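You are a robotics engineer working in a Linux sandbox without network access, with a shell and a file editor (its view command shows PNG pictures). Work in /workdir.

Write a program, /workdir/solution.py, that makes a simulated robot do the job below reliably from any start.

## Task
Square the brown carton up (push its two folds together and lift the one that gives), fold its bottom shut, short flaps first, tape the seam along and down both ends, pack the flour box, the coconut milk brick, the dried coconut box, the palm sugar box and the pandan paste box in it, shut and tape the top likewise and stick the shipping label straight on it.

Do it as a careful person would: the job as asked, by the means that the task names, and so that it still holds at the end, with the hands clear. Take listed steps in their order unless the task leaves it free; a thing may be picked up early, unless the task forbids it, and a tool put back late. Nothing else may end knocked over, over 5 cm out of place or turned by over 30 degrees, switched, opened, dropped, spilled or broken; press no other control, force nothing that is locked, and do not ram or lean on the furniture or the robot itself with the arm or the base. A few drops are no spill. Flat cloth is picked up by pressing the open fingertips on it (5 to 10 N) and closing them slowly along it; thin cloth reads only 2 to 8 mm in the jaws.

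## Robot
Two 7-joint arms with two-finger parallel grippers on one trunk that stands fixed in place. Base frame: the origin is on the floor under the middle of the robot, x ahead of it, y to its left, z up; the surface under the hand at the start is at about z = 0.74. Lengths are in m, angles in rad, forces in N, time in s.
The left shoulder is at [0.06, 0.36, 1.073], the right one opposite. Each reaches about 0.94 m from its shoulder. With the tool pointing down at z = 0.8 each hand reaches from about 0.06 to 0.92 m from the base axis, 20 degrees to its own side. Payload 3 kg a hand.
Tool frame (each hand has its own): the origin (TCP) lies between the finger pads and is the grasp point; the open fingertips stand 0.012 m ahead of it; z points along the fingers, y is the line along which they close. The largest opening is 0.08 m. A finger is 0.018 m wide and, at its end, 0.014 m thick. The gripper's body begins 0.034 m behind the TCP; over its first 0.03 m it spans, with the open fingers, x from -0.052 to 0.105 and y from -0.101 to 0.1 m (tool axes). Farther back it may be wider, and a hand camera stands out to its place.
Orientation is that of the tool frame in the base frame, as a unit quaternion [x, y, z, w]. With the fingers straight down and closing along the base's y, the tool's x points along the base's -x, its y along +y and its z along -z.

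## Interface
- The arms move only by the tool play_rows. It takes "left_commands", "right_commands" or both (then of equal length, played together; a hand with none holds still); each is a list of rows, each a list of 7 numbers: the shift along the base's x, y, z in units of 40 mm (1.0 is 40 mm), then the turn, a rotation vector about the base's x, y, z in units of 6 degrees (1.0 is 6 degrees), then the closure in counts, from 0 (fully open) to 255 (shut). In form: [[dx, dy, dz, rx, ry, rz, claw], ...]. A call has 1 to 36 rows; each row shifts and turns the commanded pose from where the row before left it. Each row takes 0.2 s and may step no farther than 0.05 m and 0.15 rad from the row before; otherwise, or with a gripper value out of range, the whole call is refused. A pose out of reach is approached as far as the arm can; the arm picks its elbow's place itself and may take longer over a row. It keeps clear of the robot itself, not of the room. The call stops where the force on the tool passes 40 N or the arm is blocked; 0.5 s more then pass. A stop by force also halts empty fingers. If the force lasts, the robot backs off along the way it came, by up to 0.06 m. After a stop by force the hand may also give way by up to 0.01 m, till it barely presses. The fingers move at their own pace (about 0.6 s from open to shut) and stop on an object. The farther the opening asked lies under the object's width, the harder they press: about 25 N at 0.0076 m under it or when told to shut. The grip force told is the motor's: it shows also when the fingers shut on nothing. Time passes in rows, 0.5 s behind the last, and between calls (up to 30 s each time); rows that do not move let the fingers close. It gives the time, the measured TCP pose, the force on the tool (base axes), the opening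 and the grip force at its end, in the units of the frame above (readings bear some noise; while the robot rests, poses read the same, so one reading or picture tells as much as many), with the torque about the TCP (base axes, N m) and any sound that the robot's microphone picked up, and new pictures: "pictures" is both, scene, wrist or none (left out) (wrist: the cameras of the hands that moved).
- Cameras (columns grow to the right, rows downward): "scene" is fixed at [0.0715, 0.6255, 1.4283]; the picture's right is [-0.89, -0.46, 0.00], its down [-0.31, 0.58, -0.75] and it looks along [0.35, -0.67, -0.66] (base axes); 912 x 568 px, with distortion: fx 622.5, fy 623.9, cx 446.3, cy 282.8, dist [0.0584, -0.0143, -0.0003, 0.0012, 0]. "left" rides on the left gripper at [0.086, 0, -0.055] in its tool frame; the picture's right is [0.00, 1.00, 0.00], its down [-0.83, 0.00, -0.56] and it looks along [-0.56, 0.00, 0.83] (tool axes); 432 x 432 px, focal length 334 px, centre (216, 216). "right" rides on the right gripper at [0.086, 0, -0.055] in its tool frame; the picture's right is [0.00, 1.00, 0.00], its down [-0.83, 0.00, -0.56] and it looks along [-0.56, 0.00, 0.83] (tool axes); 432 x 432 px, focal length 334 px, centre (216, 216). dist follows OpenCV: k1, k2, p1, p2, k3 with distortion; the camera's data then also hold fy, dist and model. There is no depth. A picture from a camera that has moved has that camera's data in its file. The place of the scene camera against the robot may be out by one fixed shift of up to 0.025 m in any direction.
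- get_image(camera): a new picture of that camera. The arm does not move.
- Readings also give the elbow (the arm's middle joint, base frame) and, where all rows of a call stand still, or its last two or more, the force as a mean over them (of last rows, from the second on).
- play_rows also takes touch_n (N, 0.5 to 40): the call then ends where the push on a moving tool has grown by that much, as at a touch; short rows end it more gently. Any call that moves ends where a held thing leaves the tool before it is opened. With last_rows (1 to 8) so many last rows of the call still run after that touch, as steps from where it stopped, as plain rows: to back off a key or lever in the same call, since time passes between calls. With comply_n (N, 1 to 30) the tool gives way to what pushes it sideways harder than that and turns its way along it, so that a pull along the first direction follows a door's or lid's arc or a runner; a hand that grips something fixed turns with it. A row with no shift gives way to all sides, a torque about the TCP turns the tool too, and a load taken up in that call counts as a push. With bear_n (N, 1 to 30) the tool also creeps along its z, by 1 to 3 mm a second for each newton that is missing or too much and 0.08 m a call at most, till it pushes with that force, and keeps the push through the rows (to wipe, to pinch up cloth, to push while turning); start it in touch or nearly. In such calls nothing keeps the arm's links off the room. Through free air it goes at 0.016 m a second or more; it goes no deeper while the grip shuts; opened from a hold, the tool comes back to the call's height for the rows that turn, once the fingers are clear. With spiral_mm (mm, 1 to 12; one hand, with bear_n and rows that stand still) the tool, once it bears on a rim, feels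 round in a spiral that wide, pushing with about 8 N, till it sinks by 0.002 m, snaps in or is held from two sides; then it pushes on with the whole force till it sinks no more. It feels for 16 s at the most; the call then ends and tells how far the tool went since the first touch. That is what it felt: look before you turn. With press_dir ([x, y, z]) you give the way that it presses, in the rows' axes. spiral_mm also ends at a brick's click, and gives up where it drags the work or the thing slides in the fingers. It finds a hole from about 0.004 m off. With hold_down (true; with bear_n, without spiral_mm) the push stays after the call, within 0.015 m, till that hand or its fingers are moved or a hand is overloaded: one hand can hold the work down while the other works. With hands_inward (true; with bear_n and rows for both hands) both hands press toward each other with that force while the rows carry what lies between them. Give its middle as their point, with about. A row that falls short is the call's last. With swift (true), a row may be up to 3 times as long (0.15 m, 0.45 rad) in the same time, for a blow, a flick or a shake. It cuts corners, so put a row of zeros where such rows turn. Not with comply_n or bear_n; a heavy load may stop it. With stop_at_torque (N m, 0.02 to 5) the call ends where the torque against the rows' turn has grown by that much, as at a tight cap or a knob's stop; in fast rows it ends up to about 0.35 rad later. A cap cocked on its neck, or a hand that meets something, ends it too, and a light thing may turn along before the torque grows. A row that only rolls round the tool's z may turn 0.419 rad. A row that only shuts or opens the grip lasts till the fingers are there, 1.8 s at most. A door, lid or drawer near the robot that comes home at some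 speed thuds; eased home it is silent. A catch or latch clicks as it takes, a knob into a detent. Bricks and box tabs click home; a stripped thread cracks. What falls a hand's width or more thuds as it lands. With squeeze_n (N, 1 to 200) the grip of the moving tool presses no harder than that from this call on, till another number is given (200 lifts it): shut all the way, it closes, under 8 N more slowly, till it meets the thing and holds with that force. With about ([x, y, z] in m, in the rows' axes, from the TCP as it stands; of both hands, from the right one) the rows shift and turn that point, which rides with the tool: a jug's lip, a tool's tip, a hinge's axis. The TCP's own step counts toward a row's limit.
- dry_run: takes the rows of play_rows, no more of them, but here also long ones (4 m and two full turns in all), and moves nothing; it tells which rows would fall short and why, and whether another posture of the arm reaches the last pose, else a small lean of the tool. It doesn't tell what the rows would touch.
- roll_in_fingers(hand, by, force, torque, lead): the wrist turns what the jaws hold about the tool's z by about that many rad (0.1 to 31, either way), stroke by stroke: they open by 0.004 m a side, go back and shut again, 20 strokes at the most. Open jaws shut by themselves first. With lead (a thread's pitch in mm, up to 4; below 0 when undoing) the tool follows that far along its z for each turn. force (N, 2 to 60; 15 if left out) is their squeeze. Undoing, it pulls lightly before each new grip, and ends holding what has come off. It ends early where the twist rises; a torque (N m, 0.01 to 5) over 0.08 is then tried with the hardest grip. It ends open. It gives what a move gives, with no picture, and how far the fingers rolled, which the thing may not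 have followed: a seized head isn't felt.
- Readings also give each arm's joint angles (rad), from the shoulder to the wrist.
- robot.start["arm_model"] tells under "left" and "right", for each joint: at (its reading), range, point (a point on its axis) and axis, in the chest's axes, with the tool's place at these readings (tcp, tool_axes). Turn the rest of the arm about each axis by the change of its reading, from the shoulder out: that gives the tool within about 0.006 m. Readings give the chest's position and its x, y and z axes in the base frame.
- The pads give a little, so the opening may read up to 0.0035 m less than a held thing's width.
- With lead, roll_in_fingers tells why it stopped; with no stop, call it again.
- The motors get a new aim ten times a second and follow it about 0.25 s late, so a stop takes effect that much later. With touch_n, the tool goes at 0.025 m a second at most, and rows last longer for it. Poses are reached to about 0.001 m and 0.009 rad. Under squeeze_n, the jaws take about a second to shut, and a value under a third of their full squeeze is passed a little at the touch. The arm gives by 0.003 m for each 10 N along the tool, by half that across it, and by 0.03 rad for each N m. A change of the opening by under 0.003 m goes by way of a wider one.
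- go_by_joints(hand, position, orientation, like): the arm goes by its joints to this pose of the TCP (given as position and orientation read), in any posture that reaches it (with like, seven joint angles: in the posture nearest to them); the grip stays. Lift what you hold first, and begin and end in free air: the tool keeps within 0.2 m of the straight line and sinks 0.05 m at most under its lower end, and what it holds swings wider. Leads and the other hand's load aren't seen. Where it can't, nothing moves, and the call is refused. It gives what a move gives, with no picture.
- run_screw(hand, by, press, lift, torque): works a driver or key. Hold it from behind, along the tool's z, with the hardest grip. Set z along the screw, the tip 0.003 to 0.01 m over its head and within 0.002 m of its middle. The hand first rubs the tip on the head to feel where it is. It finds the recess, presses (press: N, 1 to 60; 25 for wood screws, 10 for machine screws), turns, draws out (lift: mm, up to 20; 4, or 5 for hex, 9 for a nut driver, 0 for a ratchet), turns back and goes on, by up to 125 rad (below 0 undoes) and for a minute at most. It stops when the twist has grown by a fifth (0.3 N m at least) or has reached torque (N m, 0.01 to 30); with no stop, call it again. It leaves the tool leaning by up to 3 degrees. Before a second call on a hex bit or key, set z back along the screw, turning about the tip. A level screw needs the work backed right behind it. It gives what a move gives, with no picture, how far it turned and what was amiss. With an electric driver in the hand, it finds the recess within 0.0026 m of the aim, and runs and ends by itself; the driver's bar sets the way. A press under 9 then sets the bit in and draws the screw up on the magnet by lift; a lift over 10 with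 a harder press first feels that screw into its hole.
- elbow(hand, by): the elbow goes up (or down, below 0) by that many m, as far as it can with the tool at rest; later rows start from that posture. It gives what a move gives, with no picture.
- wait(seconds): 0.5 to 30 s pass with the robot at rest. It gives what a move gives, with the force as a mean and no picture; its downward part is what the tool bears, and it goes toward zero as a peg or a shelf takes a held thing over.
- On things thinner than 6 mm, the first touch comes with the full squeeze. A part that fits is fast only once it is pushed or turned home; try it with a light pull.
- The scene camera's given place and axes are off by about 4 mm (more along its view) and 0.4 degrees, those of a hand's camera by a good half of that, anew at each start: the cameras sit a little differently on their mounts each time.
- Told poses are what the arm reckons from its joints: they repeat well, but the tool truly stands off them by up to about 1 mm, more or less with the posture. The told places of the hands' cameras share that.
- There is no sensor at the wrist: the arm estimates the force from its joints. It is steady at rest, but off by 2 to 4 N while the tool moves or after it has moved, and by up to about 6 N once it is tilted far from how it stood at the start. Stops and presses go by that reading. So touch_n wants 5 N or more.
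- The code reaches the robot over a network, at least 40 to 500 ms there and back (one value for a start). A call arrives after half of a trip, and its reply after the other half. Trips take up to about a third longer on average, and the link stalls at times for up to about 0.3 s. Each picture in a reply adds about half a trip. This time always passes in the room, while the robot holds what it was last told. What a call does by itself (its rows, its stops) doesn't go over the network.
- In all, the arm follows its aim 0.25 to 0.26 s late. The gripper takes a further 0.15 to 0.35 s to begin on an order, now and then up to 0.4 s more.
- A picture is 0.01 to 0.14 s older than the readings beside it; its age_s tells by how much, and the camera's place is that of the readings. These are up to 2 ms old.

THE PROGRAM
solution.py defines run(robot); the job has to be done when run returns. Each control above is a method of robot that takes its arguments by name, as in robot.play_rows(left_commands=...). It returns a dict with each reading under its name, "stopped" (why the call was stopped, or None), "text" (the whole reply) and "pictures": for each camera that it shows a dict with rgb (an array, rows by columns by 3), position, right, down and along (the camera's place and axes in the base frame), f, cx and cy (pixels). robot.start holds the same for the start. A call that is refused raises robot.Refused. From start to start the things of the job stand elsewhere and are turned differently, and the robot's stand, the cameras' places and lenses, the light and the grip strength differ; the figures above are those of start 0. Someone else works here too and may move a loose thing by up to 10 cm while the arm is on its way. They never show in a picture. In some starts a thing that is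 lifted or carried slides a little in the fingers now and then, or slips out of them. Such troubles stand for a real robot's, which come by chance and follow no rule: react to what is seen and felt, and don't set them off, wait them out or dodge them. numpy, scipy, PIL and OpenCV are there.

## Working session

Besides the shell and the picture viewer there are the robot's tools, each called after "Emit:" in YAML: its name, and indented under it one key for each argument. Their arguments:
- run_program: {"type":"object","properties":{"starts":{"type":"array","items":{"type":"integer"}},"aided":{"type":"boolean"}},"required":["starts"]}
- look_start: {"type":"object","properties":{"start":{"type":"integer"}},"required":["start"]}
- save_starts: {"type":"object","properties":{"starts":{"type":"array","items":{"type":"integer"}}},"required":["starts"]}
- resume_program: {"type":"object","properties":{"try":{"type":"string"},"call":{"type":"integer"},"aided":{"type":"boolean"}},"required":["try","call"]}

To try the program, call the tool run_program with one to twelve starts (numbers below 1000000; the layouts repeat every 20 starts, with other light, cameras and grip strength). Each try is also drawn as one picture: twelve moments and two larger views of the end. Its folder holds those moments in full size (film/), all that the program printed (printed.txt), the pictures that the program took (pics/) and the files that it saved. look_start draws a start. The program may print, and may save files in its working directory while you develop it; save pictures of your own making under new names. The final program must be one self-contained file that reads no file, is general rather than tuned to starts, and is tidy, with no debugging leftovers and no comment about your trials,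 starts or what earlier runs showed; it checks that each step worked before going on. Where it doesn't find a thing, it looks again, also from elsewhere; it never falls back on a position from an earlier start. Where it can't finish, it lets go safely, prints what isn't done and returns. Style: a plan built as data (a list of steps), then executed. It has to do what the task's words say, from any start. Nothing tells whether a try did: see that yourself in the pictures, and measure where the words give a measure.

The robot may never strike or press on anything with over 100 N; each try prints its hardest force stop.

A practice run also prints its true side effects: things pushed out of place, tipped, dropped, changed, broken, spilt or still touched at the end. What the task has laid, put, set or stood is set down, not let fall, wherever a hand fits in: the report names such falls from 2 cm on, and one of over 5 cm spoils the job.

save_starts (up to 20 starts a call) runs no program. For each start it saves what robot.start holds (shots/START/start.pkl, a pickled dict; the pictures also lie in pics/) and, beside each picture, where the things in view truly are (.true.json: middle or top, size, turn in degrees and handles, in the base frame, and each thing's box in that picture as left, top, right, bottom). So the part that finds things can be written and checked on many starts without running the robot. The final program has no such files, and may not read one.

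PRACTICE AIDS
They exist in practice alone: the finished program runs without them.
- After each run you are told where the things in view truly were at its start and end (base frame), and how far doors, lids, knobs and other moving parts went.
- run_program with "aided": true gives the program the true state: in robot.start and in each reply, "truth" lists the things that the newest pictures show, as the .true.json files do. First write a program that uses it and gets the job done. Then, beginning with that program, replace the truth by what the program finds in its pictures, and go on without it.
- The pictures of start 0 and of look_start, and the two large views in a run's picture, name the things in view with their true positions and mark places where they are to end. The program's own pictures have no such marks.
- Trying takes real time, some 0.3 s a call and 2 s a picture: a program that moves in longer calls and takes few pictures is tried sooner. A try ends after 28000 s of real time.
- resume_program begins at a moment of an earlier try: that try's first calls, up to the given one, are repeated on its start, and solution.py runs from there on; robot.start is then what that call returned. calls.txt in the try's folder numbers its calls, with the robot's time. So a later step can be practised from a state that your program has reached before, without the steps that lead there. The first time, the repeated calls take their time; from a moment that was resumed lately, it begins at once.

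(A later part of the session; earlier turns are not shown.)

```bash
cd /workdir && cat src/core.py src/dev.py src/consts.py src/plan.py
```

```text
import contextlib
import itertools
import math
import re

import cv2
import numpy as np
from scipy.spatial.transform import Rotation as Rot

cv2.setNumThreads(1)
A = np.array
UP = A([0., 0., 1.])
HANDS = ('left', 'right')
DOWN = A([[-1., 0., 0.], [0., 1., 0.], [0., 0., -1.]])
TIP = 0.012                                   # fingertips ahead of the TCP
CAM_AT = A([0.086, 0., -0.055])               # hand camera in the tool frame
CAM_AXES = np.column_stack([[0, 1, 0], [-0.828, 0, -0.5607], [-0.5607, 0, 0.828]])


class Trouble(Exception):
    """A step did not work out."""


class Slipped(Trouble):
    """A held thing left the fingers."""


def require(condition, complaint):
    if not condition:
        raise Trouble(complaint)


def sd(deg):
    return np.sin(np.radians(deg))


def cd(deg):
    return np.cos(np.radians(deg))


def unit(v):
    v = A(v, float)
    return v / np.linalg.norm(v)


def turn(axis, deg):
    return Rot.from_rotvec(unit(axis) * math.radians(deg)).as_matrix()


def heading(deg):
    return A([cd(deg), sd(deg), 0.])


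def bearing(v):
    return math.degrees(math.atan2(v[1], v[0]))


def wrap(deg, period=360.):
    return (deg + period / 2) % period - period / 2


def angle_between(R0, R1):
    return math.degrees(Rot.from_matrix(R1 @ R0.T).magnitude())


def tool(z, camera):
    """Tool orientation with the fingers along z and the camera on the given side."""
    z = unit(z)
    x = unit(A(camera, float) - z * (A(camera, float) @ z))
    return np.column_stack([x, np.cross(z, x), z])


def view_pose(eye, target, right=(0, 1, 0)):
    """Tool pose that puts the hand's camera at eye, looking at target."""
    along = unit(A(target) - A(eye))
    r = unit(A(right, float) - along * (A(right, float) @ along))
    R = Rot.from_matrix(np.column_stack([r, np.cross(along, r), along]) @ CAM_AXES.T).as_matrix()
    return A(eye) - R @ CAM_AT, R


def claw(opening):
    return int(round(np.clip(255 * (1 - opening / 0.08), 0, 255)))


class Arms:
    """Moves to absolute poses on top of play_rows; keeps the commanded pose of each hand."""

    def __init__(self, robot):
        self.robot = robot
        self.last = robot.start
        self.sounds = ''
        self.p, self.R, self.c = {}, {}, {}
        for h in HANDS:
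            self.sync(h)
            self.c[h] = 255 if self.last[h + '_finger_force'] > 3 else claw(self.width(h))

    def call(self, control, **arguments):
        watchdog()  #dev
        reply = getattr(self.robot, control)(**arguments)
        self.last = {**self.last, **reply}
        self.sounds += ' '.join(line for line in reply['text'].split('\n') if line.startswith('heard'))
        return reply

    def pos(self, h):
        return A(self.last[h + '_position'], float)

    def rot(self, h):
        return Rot.from_quat(self.last[h + '_orientation']).as_matrix()

    def force(self, h):
        return A(self.last[h + '_ft_force'], float)

    def width(self, h):
        return self.last[h + '_gripper_width']

    def joints(self, h):
        return A(self.last[h + '_joint angles'], float)

    def sync(self, h):
        self.p[h], self.R[h] = self.pos(h), self.rot(h)

    def _interpolate(self, paths, step, spin):
        """Poses and closures row by row; a waypoint is (position, orientation[, closure]), None for no change."""
        now = {h: (self.p[h], self.R[h], self.c[h]) for h in paths}
        rows = []
        for k in range(max(map(len, paths.values()))):
            legs, n = {}, 1
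            for h, path in paths.items():
                p0, R0, c0 = now[h]
                w = path[min(k, len(path) - 1)]
                p = p0 if w[0] is None else A(w[0], float)
                R = R0 if w[1] is None else w[1]
                c = w[2] if len(w) > 2 else c0
                rv = Rot.from_matrix(R @ R0.T).as_rotvec()
                n = max(n, math.ceil(np.linalg.norm(p - p0) / step - 1e-6), math.ceil(np.linalg.norm(rv) / spin - 1e-6))
                legs[h], now[h] = (p0, p - p0, R0, rv, c), (p, R, c)
            for i in range(1, n + 1):
                rows.append({h: (p0 + d * i / n, Rot.from_rotvec(rv * i / n).as_matrix() @ R0, c)
                             for h, (p0, d, R0, rv, c) in legs.items()})
        return rows

    def _commands(self, rows):
        out = {}
        for h in rows[0]:
            p0, R0, out[h + '_commands'] = self.p[h], self.R[h], []
            for row in rows:
                p, R, c = row[h]
                rv = Rot.from_matrix(R @ R0.T).as_rotvec()
                out[h + '_commands'].append([*map(float, (p - p0) / 0.04), *map(float, np.degrees(rv) / 6), int(c)])
                p0, R0 = p, R
        return out

    def path(self, left=None, right=None, step=0.04, spin=0.12, hold=0, roughly=False, **options):
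        """Follows the waypoints. True if a touch that was asked for ended the move; any other stop is trouble."""
        rows = self._interpolate({h: v for h, v in (('left', left), ('right', right)) if v is not None}, step, spin)
        rows, goal, setbacks = rows + rows[-1:] * hold, rows[-1], 0
        while rows:
            reply = self.call('play_rows', **self._commands(rows[:36]), **options)
            why, short = reply['stopped'], dict(re.findall(r'(left|right) hand out of reach\D*(\d+)', reply['text']))
            played = min([36, len(rows), *map(int, short.values())])
            for h, pose in rows[played - 1].items():
                self.p[h], self.R[h], self.c[h] = pose
            if why:
                note('STOPPED', why)  #dev
                touched, slipped = 'as was asked' in why, 'left the tool' in why
                for h in rows[0] if touched or slipped else HANDS:
                    self.sync(h)
                if touched:
                    return True
                raise (Slipped if slipped else Trouble)(why)
            rows, setbacks = rows[played:], setbacks + bool(short)
            for h in short:
                note('SHORT', len(rows), [l[:160] for l in reply['text'].split('\n') if 'short' in l])  #dev
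                self.sync(h)
                there = np.linalg.norm(self.p[h] - goal[h][0]) < 0.009 and angle_between(self.R[h], goal[h][1]) < 1.6
                if there or setbacks > 2 or not rows:
                    require(there or roughly, f'the {h} hand cannot get there')
                    rows = [{k: pose for k, pose in row.items() if k != h} for row in rows if len(row) > 1]
            if short and rows:                        # a row that falls short ends the call; the way goes on from a later one
                rows = rows[min(2, len(rows) - 1):]
                rows = self._interpolate({h: [pose] for h, pose in rows[0].items()}, step, spin) + rows[1:]
        return False

    def go(self, h, p=None, R=None, c=None, **kw):
        return self.path(**{h: [(p, R) if c is None else (p, R, c)]}, **kw)

    def by(self, h, d, **kw):
        return self.go(h, self.p[h] + A(d), **kw)

    def grip(self, h, c, **kw):
        return self.go(h, None, None, c, **kw)

    def jump(self, h, p, R, like):
        """Goes by the joints, to the posture nearest to the given one."""
        self.call('go_by_joints', hand=h, position=[*map(float, p)], orientation=[*map(float, Rot.from_matrix(R).as_quat())], like=list(like))
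        self.sync(h)

    def reaches(self, **paths):
        return 'fall short' not in self.call('dry_run', **self._commands(self._interpolate(paths, 4, 4)))['text']

    def raise_elbow(self, h):
        self.call('elbow', hand=h, by=0.2)

    def wait(self, seconds):
        self.call('wait', seconds=seconds)

    def picture(self, camera):
        return self.call('get_image', camera=camera)['pictures'][camera]
import time, pickle, os, re, traceback, io
_log = open('log.txt', 'w')
def note(*a):
    print(*a, file=_log); _log.flush()
f3 = lambda v, n=0: " ".join(f"{x:.{n}f}" for x in v)
_t0 = time.time(); _calls = [0]; LIMIT = [1500, 3000]; LAST = 99; STATE = None; STEP = [0]; _snaps = [0]; _heard = ['']; KNOWN = {}; TRUST = 1
def watchdog():
    _calls[0] += 1
    if _calls[0] > LIMIT[0] or time.time() - _t0 > LIMIT[1]:
        note('WATCHDOG', _calls, time.time() - _t0); os._exit(3)
def show(b, tag='', hands=HANDS):
    o = f"  [{tag}] #{_calls[0]}"
    for h in hands:
        lo, hi = A([-2.862,-1.728,-2.862,.105,-2.862,-.576,-3.648]), A([2.862,1.728,2.862,3.037,2.862,3.124,2.077]); q = b.joints(h); m = np.minimum(q - lo, hi - q)
        o += f" |{h[0].upper()} {f3(b.pos(h)*1000)} F {f3(b.force(h),0)} w{b.width(h)*1000:.0f}" + (f" j{m.argmin()+1}:{m.min():.2f}" if m.min() < .15 else '')
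    if b.sounds != _heard[0]: o += ' ' + ' '.join(re.findall(r'snap|rip|thud|click|crack', b.sounds[len(_heard[0]):] if b.sounds.startswith(_heard[0]) else b.sounds))
    _heard[0] = b.sounds
    note(o)
def T(b, name):
    l = [t for t in b.last.get('truth', []) if t['name'] == name]
    return l[0] if l else None
def true_carton(b):
    side = {'front': (0, 0.0868), 'back': (0, -0.0868), 'left': (-0.1218, 0), 'right': (0.1218, 0)}
    X, Y, o = [], [], ''
    for t in sorted(b.last.get('truth', []), key=lambda t: t['name'][::-1]):
        w = t['name'].split()
        if w[:2] != ['brown', 'carton'] or w[-1] == 'inside': continue
        if len(w) == 2: X.append([*side['front'], 0]); Y.append(t['centre']); continue
        if w[2] not in side: continue
        if w[3] == 'wall': X.append([*side[w[2]], 0]); Y.append(t['centre'])
        else:
            X.append([*side[w[2]], (0.051 if w[2] in ('front', 'back') else 0.047) * (1 if w[3] == 'top' else -1)]); Y.append(t['pivot'])
        if 'now' in t and abs(t['now']) > 1.5 and abs(t['now'] - 90) > 1.5 or w[3] == 'wall' and w[2] == 'right': o += f" {w[2][0]}{w[3][0].upper()}={t.get('now', 0):.0f}"
    X, Y = A(X), A(Y)
    if b.roll == 0 and b.shear < 90:
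        t = T(b, 'brown carton')
        return (A([*t['centre'][:2], TABLE, t['yaw']]) if t else None), o
    if len(X) < 3 or np.linalg.matrix_rank(X - X.mean(0), 0.02) < 2: return None, o
    R = Rot.align_vectors(Y - Y.mean(0), X - X.mean(0))[0].as_matrix(); c = Y.mean(0) - R @ X.mean(0); res = np.abs(X@R.T+c-Y).max()
    return (A([*c[:2], TABLE, wrap(bearing(R[:,0]) + 90, 180) - 90]) if res < .006 else None), f"z {c[2]*1000-740:.0f} up {R[2,2]:.2f} res {res*1000:.0f}{o}"
def vouch(b, name, place, score, tol):
    o, true = '', None
    if name == 'carton': true, o = true_carton(b)
    else:
        t = T(b, {'gun': 'red tape gun', 'label': 'shipping label'}.get(name, name))
        if t:
            true = A([*(t['handles'][0] if name == 'gun' else t['centre'])[:2], place[2], t['yaw'] + 90 * (name == 'label')]); o = f"z {t['centre'][2]*1000-740:.0f}"
    line = f"   {name[:9]} {score:.2f} @ {f3(place[:2]*1000)} {place[3]:.0f}"
    if true is not None:
        e = place - true; e[3] = wrap(e[3], 180 if name in BOXES else 360); bad = np.linalg.norm(e[:2]) > tol or abs(e[3]) > tol * 600
        line += f" err {f3(e[:2]*1000,1)} {e[3]:.1f}" + (' !!' if bad else '')
        if bad and TRUST == 0: place = true
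    note(line, o, f'(s{_snaps[0]})')
    return place
def vouch_gun(b, grip, grasp):
    t = T(b, 'red tape gun')
    if t: note('   gun in hand', f3((A(t['handles'][0]) - b.pos('right')) @ b.rot('right') @ grasp.T * 1000 + grip * 1000, 1), f3((A(t['centre']) - b.pos('right')) @ b.rot('right') @ grasp.T * 1000 + grip * 1000, 1))
def state(b):
    return {k: v for k, v in vars(b).items() if k not in ('robot', 'last', 'sounds', 'latest')}
def snap(b, h, view):
    _snaps[0] += 1; p = dict(b.last['pictures'][h]); p['rgb'] = cv2.imencode('.png', np.ascontiguousarray(p['rgb']))[1]
    pickle.dump(dict(p, truth=b.last.get('truth'), state=state(b), step=STEP[0], hands={k: (b.pos(k), b.rot(k), b.width(k)) for k in HANDS}), open(f's{_snaps[0]:03d}_{STEP[0]:02d}{h[0]}.pkl', 'wb'))
def spy(b, target, u, far):
    keep = b.p['right'], b.R['right']
    b.go('right', *view_pose(target + u * 0.2 + UP * 0.13 - far * 0.06, target, -far), 0, roughly=True); b.view('right')
    note('   label', T(b, 'shipping label')); b.go('right', *keep)
def begin(b, number, title):
    STEP[0] = number; note(f"{number} {title} #{_calls[0]} t={b.last['clock']:.0f} real={time.time()-_t0:.0f}")
    pickle.dump((number, _calls[0], state(b)), open(f'state{number:02d}.pk', 'wb'))
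def restore(b):
    if STATE is None: return 0
    number, _calls[0], s = pickle.loads(STATE); vars(b).update(s)
    return number
def failed(b, trouble):
    note('TROUBLE', [f'{f.name}:{f.lineno}' for f in traceback.extract_tb(trouble.__traceback__)[1:]], str(trouble)[:200]); show(b, 'trouble')
def fl(b):
    o = ''
    for t in sorted(b.last.get('truth', []), key=lambda t: t['name']):
        w = t['name'].split()
        if w[:2] == ['brown', 'carton'] and 'now' in t and (w[3] == ('top' if b.roll > 0 else 'bottom') or w[2:4] == ['right', 'wall']): o += f" {w[2][0]}{w[3][0].upper()}={t['now']:.1f}"
    c, _ = true_carton(b); note('        ', f3(c[:2] * 1000) + f' {c[3]:.1f}' if c is not None else '', _.split(' res')[0], o)
def load(b, run, step):
    vars(b).update(pickle.load(open(f'/workdir/runs/{run}/state{step:02d}.pk', 'rb'))[2])
    for h in HANDS: b.sync(h); b.c[h] = 255 if b.last[h + '_finger_force'] > 3 else claw(b.width(h))
def dry(b, left=None, right=None):
    paths = {h: v for h, v in (('left', left), ('right', right)) if v is not None}
    rows = b._interpolate(paths, 9, 9)
    try: return b.call('dry_run', **b._commands(rows))['text']
    except b.robot.Refused as e: return 'REFUSED ' + str(e)
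def brief(text):
    out = ''
    for h, rows, why, by in re.findall(r'(left|right) hand would fall short: row ([\d, ]+) \(row \d+: ([^;]*); short by ([\d.]+) m', text):
        out += f" {h[0].upper()}{rows.replace(' ', '')}:{'meet' if 'meet' in why else why[:8]}{float(by)*1000:.0f}"
    return out or (' ok' if 'REFUSED' not in text else text[:100])


TABLE = 0.74
LENGTH, WIDTH, BOARD = 0.24, 0.17, 0.0035     # carton: hinge to hinge, and its board
FLAP, TAPE = 0.086, 0.048
RIM = 0.051                                   # hinges of the long flaps from the carton's middle
SHORT_RIM = 0.047                             # hinges of the short flaps
STAND = {0: 0.0883, -90: 0.136, 90: 0.0535}   # its middle over the table: on its side, bottom up, top up
BOXES = {'flour box': (0.12, 0.055, 0.04), 'coconut milk brick': (0.08, 0.05, 0.036), 'dried coconut box': (0.10, 0.055, 0.038),
         'palm sugar box': (0.07, 0.052, 0.034), 'pandan paste box': (0.085, 0.034, 0.034)}
LABEL, FEEDER = (0.114, 0.076), (0.118, 0.12, 0.075)
FEEDER_BEHIND = 0.0255                        # the feeder's middle from the label's
GUN_LEVEL = 0.029                             # the gun's middle plane over the table
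ROLL, ROLLER = A([0.129, 0.025, 0.]), A([0.235, -0.034, 0.])   # from the handle's middle: x to the head, z up as it lies
ROLL_RADIUS, ROLLER_RADIUS = 0.055, 0.012


PLAN = [
    ('find everything', 'survey', ()),
    ('push the folds together', 'push_folds_together', ()),
    ('set the carton square', 'set_square', ()),
    ('turn it bottom up', 'move_carton', (-90, -90, ONTO_TOP, BOTTOM_UP, 0.40)),
    ('fold the short bottom flaps', 'fold_short_flaps', (30,)),
    ('fold the long bottom flaps', 'fold_long_flaps', ()),
    ('swing it round for the gun', 'swing_for_gun', (BOTTOM_UP, 0.41)),
    ('tape the bottom', 'tape', ()),
    ('swing it back', 'move_carton', (-90, -90, BOTTOM_UP, ONTO_SIDE, 0.40)),
    ('turn it on its side', 'move_carton', (-90, 0, ONTO_SIDE, ONTO_BOTTOM, 0.40)),
    ('turn it top up', 'move_carton', (-90, 90, ONTO_BOTTOM, TOP_UP, 0.44)),
    ('set it clear of the boxes', 'make_room', ('flour box',)),
    ('pack the flour box', 'pack', ('flour box', 14, True)),
    ('pack the coconut milk brick', 'pack', ('coconut milk brick', 12, True)),
    ('pack the dried coconut box', 'pack', ('dried coconut box', 12, False)),
    ('pack the palm sugar box', 'pack', ('palm sugar box', 12, True)),
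    ('pack the pandan paste box', 'pack', ('pandan paste box', 6, False)),
    ('set it within easy reach', 'move_carton', (-90, 90, TOP_UP, TOP_UP, 0.44)),
    ('fold the short top flaps', 'fold_short_flaps', (26,)),
    ('fold the long top flaps', 'fold_long_flaps', ()),
    ('swing it round for the gun', 'swing_for_gun', (TOP_UP, 0.43)),
    ('tape the top', 'tape', ()),
    ('stick the label on', 'stick_label', ()),
    ('take the hands away', 'park', ()),
]
ATTEMPTS = 4


def run(robot):
    worker = Labeller(robot)
    first = restore(worker)  #dev
    for number, (title, skill, arguments) in enumerate(PLAN):
        if number < first or number > LAST: continue  #dev
        begin(worker, number, title)  #dev
        for attempt in range(ATTEMPTS):
            worker.troubled = attempt > 0
            try:
                worker.ease()
                getattr(worker, skill)(*arguments)
                break
            except (Trouble, robot.Refused) as trouble:
                failed(worker, trouble)  #dev
                print(f'{title}: {trouble}'.split(';')[0])
                worker.recover(isinstance(trouble, Slipped))
        else:
            return  #dev
            print('Not done: ' + '; '.join(step[0] for step in PLAN[number:]))
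            return
    begin(worker, 99, 'end')  #dev
```

```bash
cd /workdir && cat src/pack.py
```

```text
GRIP_DEPTH = 0.002                            # the TCP under the top of a box
PITCH = 8                                     # the hand leans toward its back in the carton, so that its camera fits in
OFF_CENTRE = 0.0195                           # the TCP from the carton's middle
PACKING_ORDER = list(BOXES)
SURELY_INSIDE, MAYBE_INSIDE = 0.75, 0.45       # scores of a box seen in the carton
SET_AT, PUSHED_TO = 0.031, 0.082              # a box for an end is set down and then pushed this far from the middle
DEEPEST = 0.783                               # any deeper, the wrist would meet the flaps


def over_box(place, size, yaw, lean, pitch, shift, rise, up=0.):
    """A hand at a box; shift moves it along the box, as far as the carton allows, and rise makes the grip shallower."""
    R = turn(UP, yaw) @ DOWN
    at = A([*place[:2], place[2] + size[2] - GRIP_DEPTH - 0.0005 * max(0, abs(lean) - 12) + rise + up]) - R[:, 0] * max(shift, size[0] / 2 - 0.056)
    return at, turn(R[:, 0], lean) @ R @ turn([0, 1, 0], pitch)


class Packer(Taper):
    """Packs the boxes."""

    rearranged = False                        # whether the fingers have been after the present box in the carton

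    def opening(self, name):
        return min(0.08, self.sizes[name][1] + 0.013)

    def grasps(self, name, spots):
        """Ways to take a box, as (hand, yaw, lean, pitch, shift, rise), with their room and merit for each spot of the carton."""
        place, size = self.places[name], self.sizes[name]
        blocks = self.blocks([name, 'carton', *PACKING_ORDER[:PACKING_ORDER.index(name)]])
        for shifts, rises in (([0], [0]), ([0, -0.014, 0.012, 0.022], [0, 0.006])):
            ways = [(h, wrap(place[3] + flip - 35) + 35, *rest) for h, s in SIDES if s * place[1] < 0.06 for flip in (0, 180)
                    for rest in itertools.product(range(-18, 19, 6), (PITCH, PITCH - 7, PITCH + 6), shifts, rises) if abs(rest[0]) + 1000 * rest[3] < 19]
            poses = [over_box(place, size, *way[1:]) for way in ways]
            hulls = A([np.vstack([hand_hull(pose, self.opening(name)), wrist_hull(way[0], pose)]) for way, pose in zip(ways, poses)])
            yaw, lean, pitch, shift, rise = A([way[1:] for way in ways]).T
            strain = np.abs(yaw - [10 if way[0] == 'left' else 30 for way in ways])
            reach = A([np.linalg.norm(p - R[:, 2] * WRIST - SHOULDER[way[0]]) for way, (p, R) in zip(ways, poses)])
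            cost = (0.00002 * (strain + lean ** 2) + 0.001 * np.maximum(0, strain - 125) + 0.0002 * np.abs(pitch - PITCH)
                    + 0.2 * np.abs(shift) + 0.4 * rise + 0.5 * np.maximum(0, reach - WIDEST) + 0.1 * np.maximum(0, TIGHTEST - reach))
            room = self.room(hulls, blocks)
            best = np.argsort(cost - np.minimum(room, 0.01))[:60]
            if room[best[0]] > 0.005:
                break
        room = np.minimum(room[best], self.room_by_carton(hulls[best], spots, self.places['carton'][3]))
        return [ways[k] for k in best], room, np.minimum(room, 0.01) - cost[best]

    def best_grasp(self, name):
        ways, room, merit = self.grasps(name, [self.places['carton']])
        return ways[merit.argmax()], room[0, merit.argmax()]

    def make_room(self, name):
        """Moves the carton where it is least in the way of taking this box, and of taking the later ones."""
        def merit(spots):
            now, *later = (self.grasps(other, spots)[2].max(1) for other in PACKING_ORDER[PACKING_ORDER.index(name):])
            return 1.5 * now + 0.2 * np.sum(np.clip(later, -0.01, 0.004), axis=0)

        self.move_carton(-90, 90, TOP_UP, TOP_UP, 0.38, merit)
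        self.measure_carton()

    def make_way_for(self, h):
        other = HANDS[h == 'left']
        if np.linalg.norm(self.p[other] - PARKED[other]) > 0.03:
            self.travel(0, **{other: (PARKED[other], DOWN)})

    def beside_carton(self, point):
        """How far a point lies outside the carton's walls, seen from above."""
        c, u, far = self.carton()
        return max(abs((point[:3] - c) @ u) - LENGTH / 2, abs((point[:3] - c) @ far) - WIDTH / 2)

    def over(self, point):
        """A place for the hand above a point: low enough for the shelf, and beside the carton high enough for its flaps."""
        return A([*point[:2], 0.91 if self.beside_carton(point) > 0.11 else 0.955])

    def find_box(self, name):
        def close_view(place):
            h = self.best_grasp(name)[0][0]
            self.make_way_for(h)
            R = turn(UP, np.clip(wrap(place[3], 180), -70, 70)) @ DOWN
            return h, (self.over(place) + R[:, 0] * 0.02, R)

        self.places[name][2] = TABLE
        return self.find(name, close_view)

    def close_on(self, h, name, pose, squeeze):
        """Comes down round a box with open fingers and grips it."""
        size = self.sizes[name]
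        blocked = self.go(h, *pose, step=0.005, touch_n=8)
        require(not blocked or self.p[h][2] < self.places[name][2] + size[2] + 0.0055, f'something is in the way of the {name}')
        self.grip(h, 255, squeeze_n=squeeze)
        show(self, 'gripped')  #dev
        require(-0.009 < self.width(h) - size[1] < 0.012, f'the fingers have missed the {name}')
        self.held, self.holder, self.taken_at = name, h, (self.p[h], self.R[h])

    def plan_shove(self, h, name, direction, length, by_top):
        """Shut fingers that push a box from behind or draw it by its top: how good that is, the way it goes and their pose."""
        place, size, blocks = self.places[name], self.sizes[name], self.blocks([name])
        n, outline = heading(place[3] + direction), place[:3] + A(spread(UP * 0.02, *size[:2], rim=True)) @ turn(UP, place[3]).T
        d = n * length
        clear = min(self.room(outline + d * k, blocks) for k in (0.25, 0.5, 0.75, 1)) > min(self.room(outline, blocks) - 0.002, 0.004)
        if not clear or (outline + d)[:, 0].min() < self.front + 0.015:
            return -1, d, None, by_top

        def pose(attitude):
            R = over_box(place, size, *attitude, 0, 0)[1]
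            tips = A([(x, y, z) for x in (-0.009, 0.009) for y in (-0.015, 0.015) for z in (0, -0.015)]) @ R.T
            if by_top:
                return place[:3] + UP * (size[2] - tips[:, 2].min()) - n * (size[1] / 2 - 0.013) - R[:, 2] * TIP, R
            return place[:3] + UP * (size[2] - 0.015) - n * (size[direction // 90 % 2] / 2 + 0.006 + max(tips @ n)) - R[:, 2] * TIP, R

        yaws = [yaw for yaw in wrap(place[3], 90) + A([-90, 0, 90]) if yaw > -105]
        attitudes = A(list(itertools.product(yaws, (0, -10, 10, -18, 18), (0, -12, 12))))
        hulls = A([np.vstack([hand_hull(pose(a), 0), wrist_hull(h, pose(a))]) for a in attitudes])
        hand_room = self.room(np.concatenate([hulls, hulls + d / 2, hulls + d], axis=1), blocks)
        ease = np.minimum(hand_room - 0.004, 0) - 0.000004 * (np.abs(attitudes[:, 0] - 20) + np.sum(attitudes[:, 1:] ** 2, axis=1))
        self.places[name] = place + [*d, 0]
        room, self.places[name] = self.best_grasp(name)[1], place
        return min(room, 0.012) - 0.04 * length + 2 * ease.max() - 0.004 * by_top, d, pose(attitudes[ease.argmax()]), by_top

    def shove_clear(self, name):
        """Shoves a box out of a tight spot, or over from its end."""
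        (h, *_), room = self.best_grasp(name)
        if self.sizes[name][2] > 0.06:
            shoves, room = [(90, 0.08, False), (270, 0.08, False)], -0.01
        else:
            shoves = [*itertools.product(range(0, 360, 90), (0.025, 0.05, 0.08), [False]), *itertools.product(range(0, 360, 45), (0.025, 0.05), [True])]
        rating, d, pose, by_top = max((self.plan_shove(h, name, *shove) for shove in shoves), key=lambda plan: plan[0])
        note('   shove', h, by_top, f3(d[:2] * 1000), f3([room * 1000, rating * 1000]), pose and f3(Rot.from_matrix(pose[1] @ DOWN.T).as_euler('ZYX', True)))  #dev
        if rating < room:
            return
        self.make_way_for(h)
        self.travel(255, **{h: (self.over(pose[0]), pose[1])})
        self.raise_elbow(h)
        self.go(h, pose[0] + UP * (0.012 if by_top else 0.027), step=0.02, hold=2, squeeze_n=8)
        if by_top:
            require(self.by(h, -UP * 0.02, step=0.002, touch_n=5), f'the {name} is not under the fingertips')
            self.path(**{h: [(self.p[h] - UP * 0.003, None), (self.p[h] - UP * 0.003 + d, None)]}, step=0.004, hold=2)
        else:
            require(not self.go(h, pose[0], step=0.005, touch_n=8), f'there is no room to push the {name}')
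            self.by(h, d + unit(d) * 0.006, step=0.005, touch_n=14)
        show(self, 'shoved', [h])  #dev
        self.by(h, UP * 0.06 - unit(d) * 0.004, step=0.015)
        self.places[name] = self.places[name] + [*d, 0]
        self.find_box(name)

    def take_box(self, name, squeeze):
        if self.best_grasp(name)[1] < 0.001 or abs(self.places['carton'][3] + 90) > 8:
            self.make_room(name)
        self.find_box(name)
        for _ in range(2):
            if self.sizes[name][2] > 0.06 or self.best_grasp(name)[1] < 0.004 * self.troubled:
                self.shove_clear(name)
        place, size = self.places[name], self.sizes[name]
        (h, *way), room = self.best_grasp(name)
        note('   variant', h, f3(way[:3]), way[3:], round(room * 1000))  #dev
        require(size[2] < 0.06, f'the {name} stands on end')
        require(room > -0.008 or self.troubled, f'there is no room to take the {name}')
        self.make_way_for(h)
        self.ease()
        above = over_box(place, size, *way, self.over(place)[2] - place[2] - size[2])
        if np.linalg.norm(self.p[h] - above[0]) > 0.08:
            self.travel(**{h: above})
        midway = turn(UP, (wrist_yaw(self.R[h]) + wrist_yaw(above[1])) / 2) @ DOWN
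        self.path(**{h: [(None, midway), (*unfolded(h, *above), claw(self.opening(name))), over_box(place, size, *way, 0.05)]}, step=0.03)
        self.raise_elbow(h)
        if room > 0.004:
            self.go(h, *over_box(place, size, *way, 0.022), step=0.015)
        self.close_on(h, name, over_box(place, size, *way), squeeze)
        self.path(**{h: [(self.p[h] + UP * 0.035, None), unfolded(h, self.p[h] + UP * 0.075, self.R[h])]}, step=0.008)
        return h

    def put_box_back(self):
        h, (p, R) = self.holder, self.taken_at
        self.travel(**{h: (p + UP * 0.04, R)})
        self.go(h, p, step=0.004, touch_n=6)
        self.grip(h, claw(self.opening(self.held)))
        self.held, self.let_go_at = None, self.pos(h)

    def inside(self, end, height, back=0.):
        """A hand in the open carton; end runs from -1 to 1 as far as it gets along the carton."""
        c, u, far = self.carton()
        R = turn(far, -8 * end) @ tool(-UP * cd(PITCH) - far * sd(PITCH), -far)
        return A([*c[:2], max(height, DEEPEST)]) + far * (OFF_CENTRE - back) + u * end * 0.023, R

    def surface(self, low, high):
        """The highest of the boxes in this stretch of the carton's length, or else its floor, which is thicker toward the ends."""
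        floor = TABLE + BOARD * (1 + (max(-low, high) > 0.06))
        return max([floor, *(top for start, end, top in self.packed.values() if start < high and end > low)])

    def middle_spot(self, name):
        """Where a box for the middle goes: onto the one that lies there, or else so near to the lower end that the next can slide across."""
        under = [(top, (start + end) / 2) for start, end, top in self.packed.values() if start < 0 < end]
        if under or len(self.packed) < 2:
            return np.clip(max(under)[1], -0.009, 0.009) if under else 0.
        side = min((-1, 1), key=lambda side: self.surface(side * PUSHED_TO, side * PUSHED_TO))
        edge = min([abs(e) for start, end, _ in self.packed.values() for e in (start, end) if e * side > 0], default=0)
        return side * np.clip(edge - self.sizes[name][1] / 2 - 0.017, 0, 0.014)

    def floor(self, name, side):
        """The height at which a box comes to rest in the middle (side 0) or on its way to an end."""
        half = self.sizes[name][1] / 2 - 0.004
        low, high = sorted((side * SET_AT, side * PUSHED_TO)) if side else [self.middle_spot(name)] * 2
        return self.surface(low - half, high + half)

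    def reach_in(self, h, closure=None):
        brim = self.carton()[0][2] + RIM + FLAP
        self.travel(closure, **{h: self.inside(0, brim + 0.07, 0.012)})
        self.raise_elbow(h)
        way_in = [self.inside(0, brim - down, back) for down, back in ((-0.01, 0.012), (0.05, 0.007), (0.06, -0.002), (0.085, -0.002))]
        require(not self.path(**{h: way_in}, step=0.005, touch_n=15), 'the hand does not go into the carton')
        self.go(h, *self.inside(0, brim - 0.09), step=0.012)

    def draw_out(self, h):
        brim, clear = self.carton()[0][2] + RIM + FLAP, self.p[h][2] + 0.025
        self.path(**{h: [self.inside(0, clear), self.inside(0, max(clear, brim - 0.06)), self.inside(0, brim + 0.06, 0.008)]}, step=0.02)

    def set_down(self, h, name, side):
        size = self.sizes[name]
        top, along = self.floor(name, side) + size[2], side * SET_AT if side else self.middle_spot(name)
        end = side or along / 0.025
        way = [self.inside(side, top + 0.012)] if side else [self.inside(0, top + 0.008), self.inside(end, top + 0.008)]
        self.path(**{h: way}, step=0.012, hold=1)
        show(self, f'in {end:.2f} {top*1000:.0f}')  #dev
        self.go(h, *self.inside(end, self.surface(along, along) + size[2] - 0.006), step=0.002, touch_n=5)
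        show(self, 'set')  #dev
        self.held, self.let_go_at = None, self.pos(h)
        self.grip(h, claw(size[1] + (0.014 if side else 0.006)))
        level = self.p[h][2] > top - 0.015
        self.go(h, self.p[h] - self.R[h][:, 2] * 0.026 + (UP - self.carton()[2]) * 0.003, step=0.01)
        if side and level:
            self.push_aside(h, top, side)

    def push_aside(self, h, top, side):
        """The shut fingers come down behind a box and push it to the end of the carton as they open."""
        self.go(h, *self.inside(0, top + TIP + 0.012), step=0.01)
        self.grip(h, 255, squeeze_n=8)
        at, upright = self.inside(0, top - 0.001)
        behind = at - self.carton()[1] * side * 0.016, upright
        self.path(**{h: [self.inside(-side, top + TIP + 0.012), self.inside(-side, top - 0.001), behind]}, step=0.008)
        spreading = [(None, None, claw(w)) for w in (0.015, 0.03, 0.045, 0.06, 0.07, 0.08, 0.08, 0.08)]
        self.path(**{h: [*spreading, (at, None)]}, step=0.004, hold=2)
        show(self, 'pushed')  #dev
        self.grip(h, claw(0.06))

    def look_inside(self, h, name):
        """Where in the carton a box matches best, on its floor or on another box, and how well."""
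        c, u, far = self.carton()
        views = self.look(**{h: view_pose(c - far * 0.05 + UP * 0.38, c, -u)})
        if np.linalg.norm(fit(views, self.shape('carton'), self.places['carton'], 0.04, 6, 0.005, 1)[0][:2] - c[:2]) > 0.009:
            self.measure_carton()
            c, u, far = self.carton()
        floors = {round(self.floor(name, side), 2): self.floor(name, side) for side in (0, -1, 1)}.values()
        found = [fit(views, self.shape(name), [*c[:2], floor, bearing(far)], 0.1, 90, 0.006) for floor in floors]
        place, score = max(found, key=lambda f: f[1] * (self.beside_carton(f[0]) < 0))
        vouch(self, name, place, score, 1)  #dev
        return place, score * (self.beside_carton(place) < 0)

    def fell_inside(self, name):
        """After trouble: finds the box again, and tells whether it lies in the carton."""
        place, score, at = None, 0, self.let_go_at
        if at is not None and self.beside_carton(at) < 0.05:
            place, score = self.look_inside('right', name)
            if score > (MAYBE_INSIDE if self.beside_carton(at) < 0 and at[2] < self.carton_top() else SURELY_INSIDE):
                self.places[name] = place
                return True
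        if at is not None:
            self.places[name][:2] = at[:2]
        try:
            if self.beside_carton(self.find_box(name)) > 0:
                self.let_go_at = None
                return False
        except Trouble:
            if score <= MAYBE_INSIDE:
                raise
        self.places[name] = place if score > MAYBE_INSIDE else self.look_inside('right', name)[0]
        return True

    def rearrange(self, name, squeeze, side):
        """Brings a box that has fallen into the carton to its place, as far as the fingers get at it."""
        c, u, far = self.carton()
        place, size = self.places[name], self.sizes[name]
        along, askew, top = (place[:3] - c) @ u, abs(wrap(place[3] - bearing(far), 180)), place[2] + size[2]
        within_fingers = abs(along) < 0.04 and (side or abs(along) > 0.012 or askew > 8)
        if askew > 28 or not within_fingers and not (side and abs(along) < PUSHED_TO - 0.012):
            return
        self.make_way_for('right')
        self.reach_in('right', 0)
        if within_fingers:
            end = np.clip(along / 0.023, -1, 1)
            self.go('right', *self.inside(end, top + TIP + 0.008), step=0.012)
            self.close_on('right', name, self.inside(end, top - GRIP_DEPTH), squeeze)
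            self.by('right', UP * 0.012, step=0.004)
            self.set_down('right', name, side)
        else:
            self.push_aside('right', top, int(np.sign(along)))
        self.draw_out('right')
        self.places[name] = self.look_inside('right', name)[0]

    def pack(self, name, squeeze, at_an_end):
        if self.held and self.beside_carton(self.taken_at[0]) > 0:
            self.put_box_back()
        if not self.held and (self.troubled or not self.packed):
            self.measure_carton()
        side = min((-1, 1, 0), key=lambda side: self.floor(name, side) + 0.03 * (bool(side) != at_an_end))
        if self.troubled and not self.held and self.fell_inside(name):
            if not self.rearranged:
                self.rearranged = True
                self.rearrange(name, squeeze, side)
        else:
            h = self.holder if self.held else self.take_box(name, squeeze)
            self.reach_in(h)
            self.set_down(h, name, side)
            self.draw_out(h)
            self.places[name], score = self.look_inside(h, name)
            require(score > MAYBE_INSIDE, f'the {name} is not to be seen in the carton')
        c, u, _ = self.carton()
        place, size = self.places[name], self.sizes[name]
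        along, half = (place[:3] - c) @ u, np.abs(u @ turn(UP, place[3]))[:2] @ size[:2] / 2
        self.packed[name] = along - half, along + half, place[2] + size[2]
        self.let_go_at, self.rearranged = None, False
```

```bash
cd /workdir && awk '/^12 /,/^18 /' runs/077_start43/log.txt | cut -c1-220
```

```text
12 pack the flour box #174 t=580 real=560
   flour box 1.08 @ 314 240 83 err 0.4 0.5 -0.6 z 20 (s29)
   variant left -97 0 8 [0, 0] 44
  [gripped] #182 |L 314 236 778 F 1 2 0 w52 j4:0.04 |R 419 -420 1080 F 0 0 0 w80
  [in -1.00 787] #188 |L 462 -77 800 F 1 2 -3 w52 |R 419 -420 1080 F 0 -0 0 w80
STOPPED stopped in row 8 (left hand): the force on the tool changed by as much as was asked; the commanded pose now lies on the row's line, as far along as the tool got
  [set] #189 |L 462 -77 785 F 1 1 0 w52 |R 419 -420 1080 F 0 0 2 w80
  [pushed] #195 |L 462 -100 786 F 2 0 1 w80 |R 419 -420 1080 F 2 -0 0 w80
   flour box 1.14 @ 459 -17 0 err 0.6 1.6 0.0 z 27 (s30)
13 pack the coconut milk brick #199 t=661 real=653
   eased left
   carton 0.25 @ 442 -100 -90 err 1.8 -0.1 0.1 z 52 up 1.00 res 1 rW=90 (s32)
   spot 440 -100 room 28
   coconut m 1.34 @ 622 136 11 err 0.2 1.3 -0.6 z 18 (s33)
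   shove left False 25 5 -3 4 101 0 10
STOPPED stopped in row 7 (left hand): the force on the tool changed by as much as was asked; the commanded pose now lies on the row's line, as far along as the tool got
  [shoved] #212 |L 585 128 773 F 1 1 1 w0
   coconut m 1.25 @ 645 142 11 err 0.7 0.7 0.4 z 18 (s34)
   variant left 11 -6 1 [0.022, 0.006] 6
  [gripped] #220 |L 666 146 780 F 1 1 -0 w51 |R 419 -420 1080 F 1 -1 0 w80
  [in 1.00 783] #226 |L 461 -123 795 F 1 0 -2 w51 |R 419 -420 1080 F 1 -1 0 w80
STOPPED stopped in row 4 (left hand): the force on the tool changed by as much as was asked; the commanded pose now lies on the row's line, as far along as the tool got
  [set] #227 |L 462 -123 790 F 0 0 -0 w51 |R 419 -420 1080 F 1 0 1 w80
  [pushed] #233 |L 462 -100 783 F 1 2 -1 w80 |R 419 -420 1080 F -0 -1 2 w80
   coconut m 1.29 @ 424 -165 -36 err 1.0 1.4 0.7 z 25 (s35)
14 pack the dried coconut box #237 t=773 real=770
   carton 0.27 @ 442 -95 -90 err 1.8 1.3 0.0 z 52 up 1.00 res 1 rW=90 (s37)
   spot 400 -170 room 29
   spins (-25, -25)
  [clamp -4.2] #244 |L 442 44 821 F -2 13 2 w30 |R 442 -234 821 F -1 -13 -1 w30
  [turned] #246 |L 401 -32 846 F 0 15 -1 w31 |R 400 -309 847 F 1 -13 -2 w30
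  [down] #247 |L 402 -32 821 F 0 15 -0 w31 |R 401 -309 822 F 0 -14 -1 w30
   carton 0.26 @ 401 -173 -90 err 2.2 -1.8 -0.3 z 52 up 1.00 res 1 rW=90 (s39)
   dried coc 1.27 @ 621 -6 87 err 0.1 -0.8 -0.6 z 19 (s40)
   variant right 87 6 8 [0, 0] 7
  [gripped] #260 |L 400 329 1079 F 0 0 -1 w80 |R 620 -6 775 F 0 -1 2 w56
  [in 0.00 821] #266 |L 400 329 1079 F 1 2 -0 w80 |R 420 -173 829 F 2 -0 -2 w56
  [set] #267 |L 400 329 1079 F 0 1 -0 w80 |R 420 -172 783 F 1 1 0 w56
   dried coc 0.76 @ 420 -174 -0 err -1.9 -3.8 -0.2 z 23 (s41)
15 pack the palm sugar box #272 t=861 real=868
   carton 0.27 @ 401 -171 -90 err 2.2 0.4 0.1 z 52 up 1.00 res 1 rW=90 (s43)
   spot 430 -50 room 14
   spins (-25, -25)
  [clamp -3.8] #279 |L 402 -32 820 F 1 14 0 w31 |R 403 -309 821 F 0 -15 -1 w31
  [turned] #281 |L 431 88 845 F 1 16 -2 w30 |R 432 -189 846 F -0 -14 -3 w31
  [down] #282 |L 432 88 821 F 1 16 1 w30 |R 432 -189 821 F 1 -13 -3 w31
   carton 0.31 @ 430 -53 -90 err 1.7 -2.3 -0.1 z 52 up 1.00 res 1 rW=90 (s45)
   palm suga 0.98 @ 613 -292 -73 err 0.5 0.4 -0.4 z 17 (s46)
   variant right -73 -6 8 [0, 0] 11
  [gripped] #295 |L 400 328 1079 F 1 1 1 w80 |R 614 -290 771 F 1 -1 -0 w53
  [in -1.00 855] #301 |L 399 328 1079 F 1 0 -1 w80 |R 450 -30 867 F -0 -0 -1 w53
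STOPPED stopped in row 28 (right hand): the force on the tool changed by as much as was asked; the commanded pose now lies on the row's line, as far along as the tool got
  [set] #302 |L 399 328 1079 F 1 1 0 w80 |R 450 -30 814 F 2 -1 1 w53
   palm suga 0.65 @ 444 -34 -0 err -6.8 -6.3 -1.4 z 59 (s47)
16 pack the pandan paste box #307 t=952 real=975
   pandan pa 0.96 @ 458 263 42 err -0.0 0.6 0.0 z 17 (s48)
   variant left 42 12 1 [-0.014, 0.006] 9
  [gripped] #315 |L 448 252 777 F 1 1 0 w32 |R 421 -420 1080 F 0 -1 0 w80
  [in 1.00 855] #321 |L 450 -78 866 F 1 2 -2 w29 |R 421 -420 1080 F 1 -1 1 w80
STOPPED stopped in row 18 (left hand): the force on the tool changed by as much as was asked; the commanded pose now lies on the row's line, as far along as the tool got
  [set] #322 |L 450 -78 833 F 2 2 0 w29 |R 421 -420 1080 F 0 -1 0 w80
   pandan pa 0.58 @ 453 -75 -0 err -11.6 23.3 4.6 z 45 (s49)
17 set it within easy reach #327 t=1006 real=1049
   carton 0.31 @ 430 -53 -90 err 2.2 -2.7 -0.0 !! z 52 up 1.00 res 1 rW=90 (s51)
   spot 440 -100 room 28
   spins (-25, -25)
  [clamp -5.7] #335 |L 430 84 822 F -3 17 1 w29 |R 435 -193 821 F -0 -19 -2 w30
  [turned] #337 |L 441 38 834 F -0 18 -4 w29 |R 444 -239 836 F 2 -16 -4 w30
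  [down] #338 |L 441 37 822 F -3 17 3 w29 |R 444 -240 822 F -0 -19 -4 w30
18 fold the short top flaps #340 t=1036 real=1094
```

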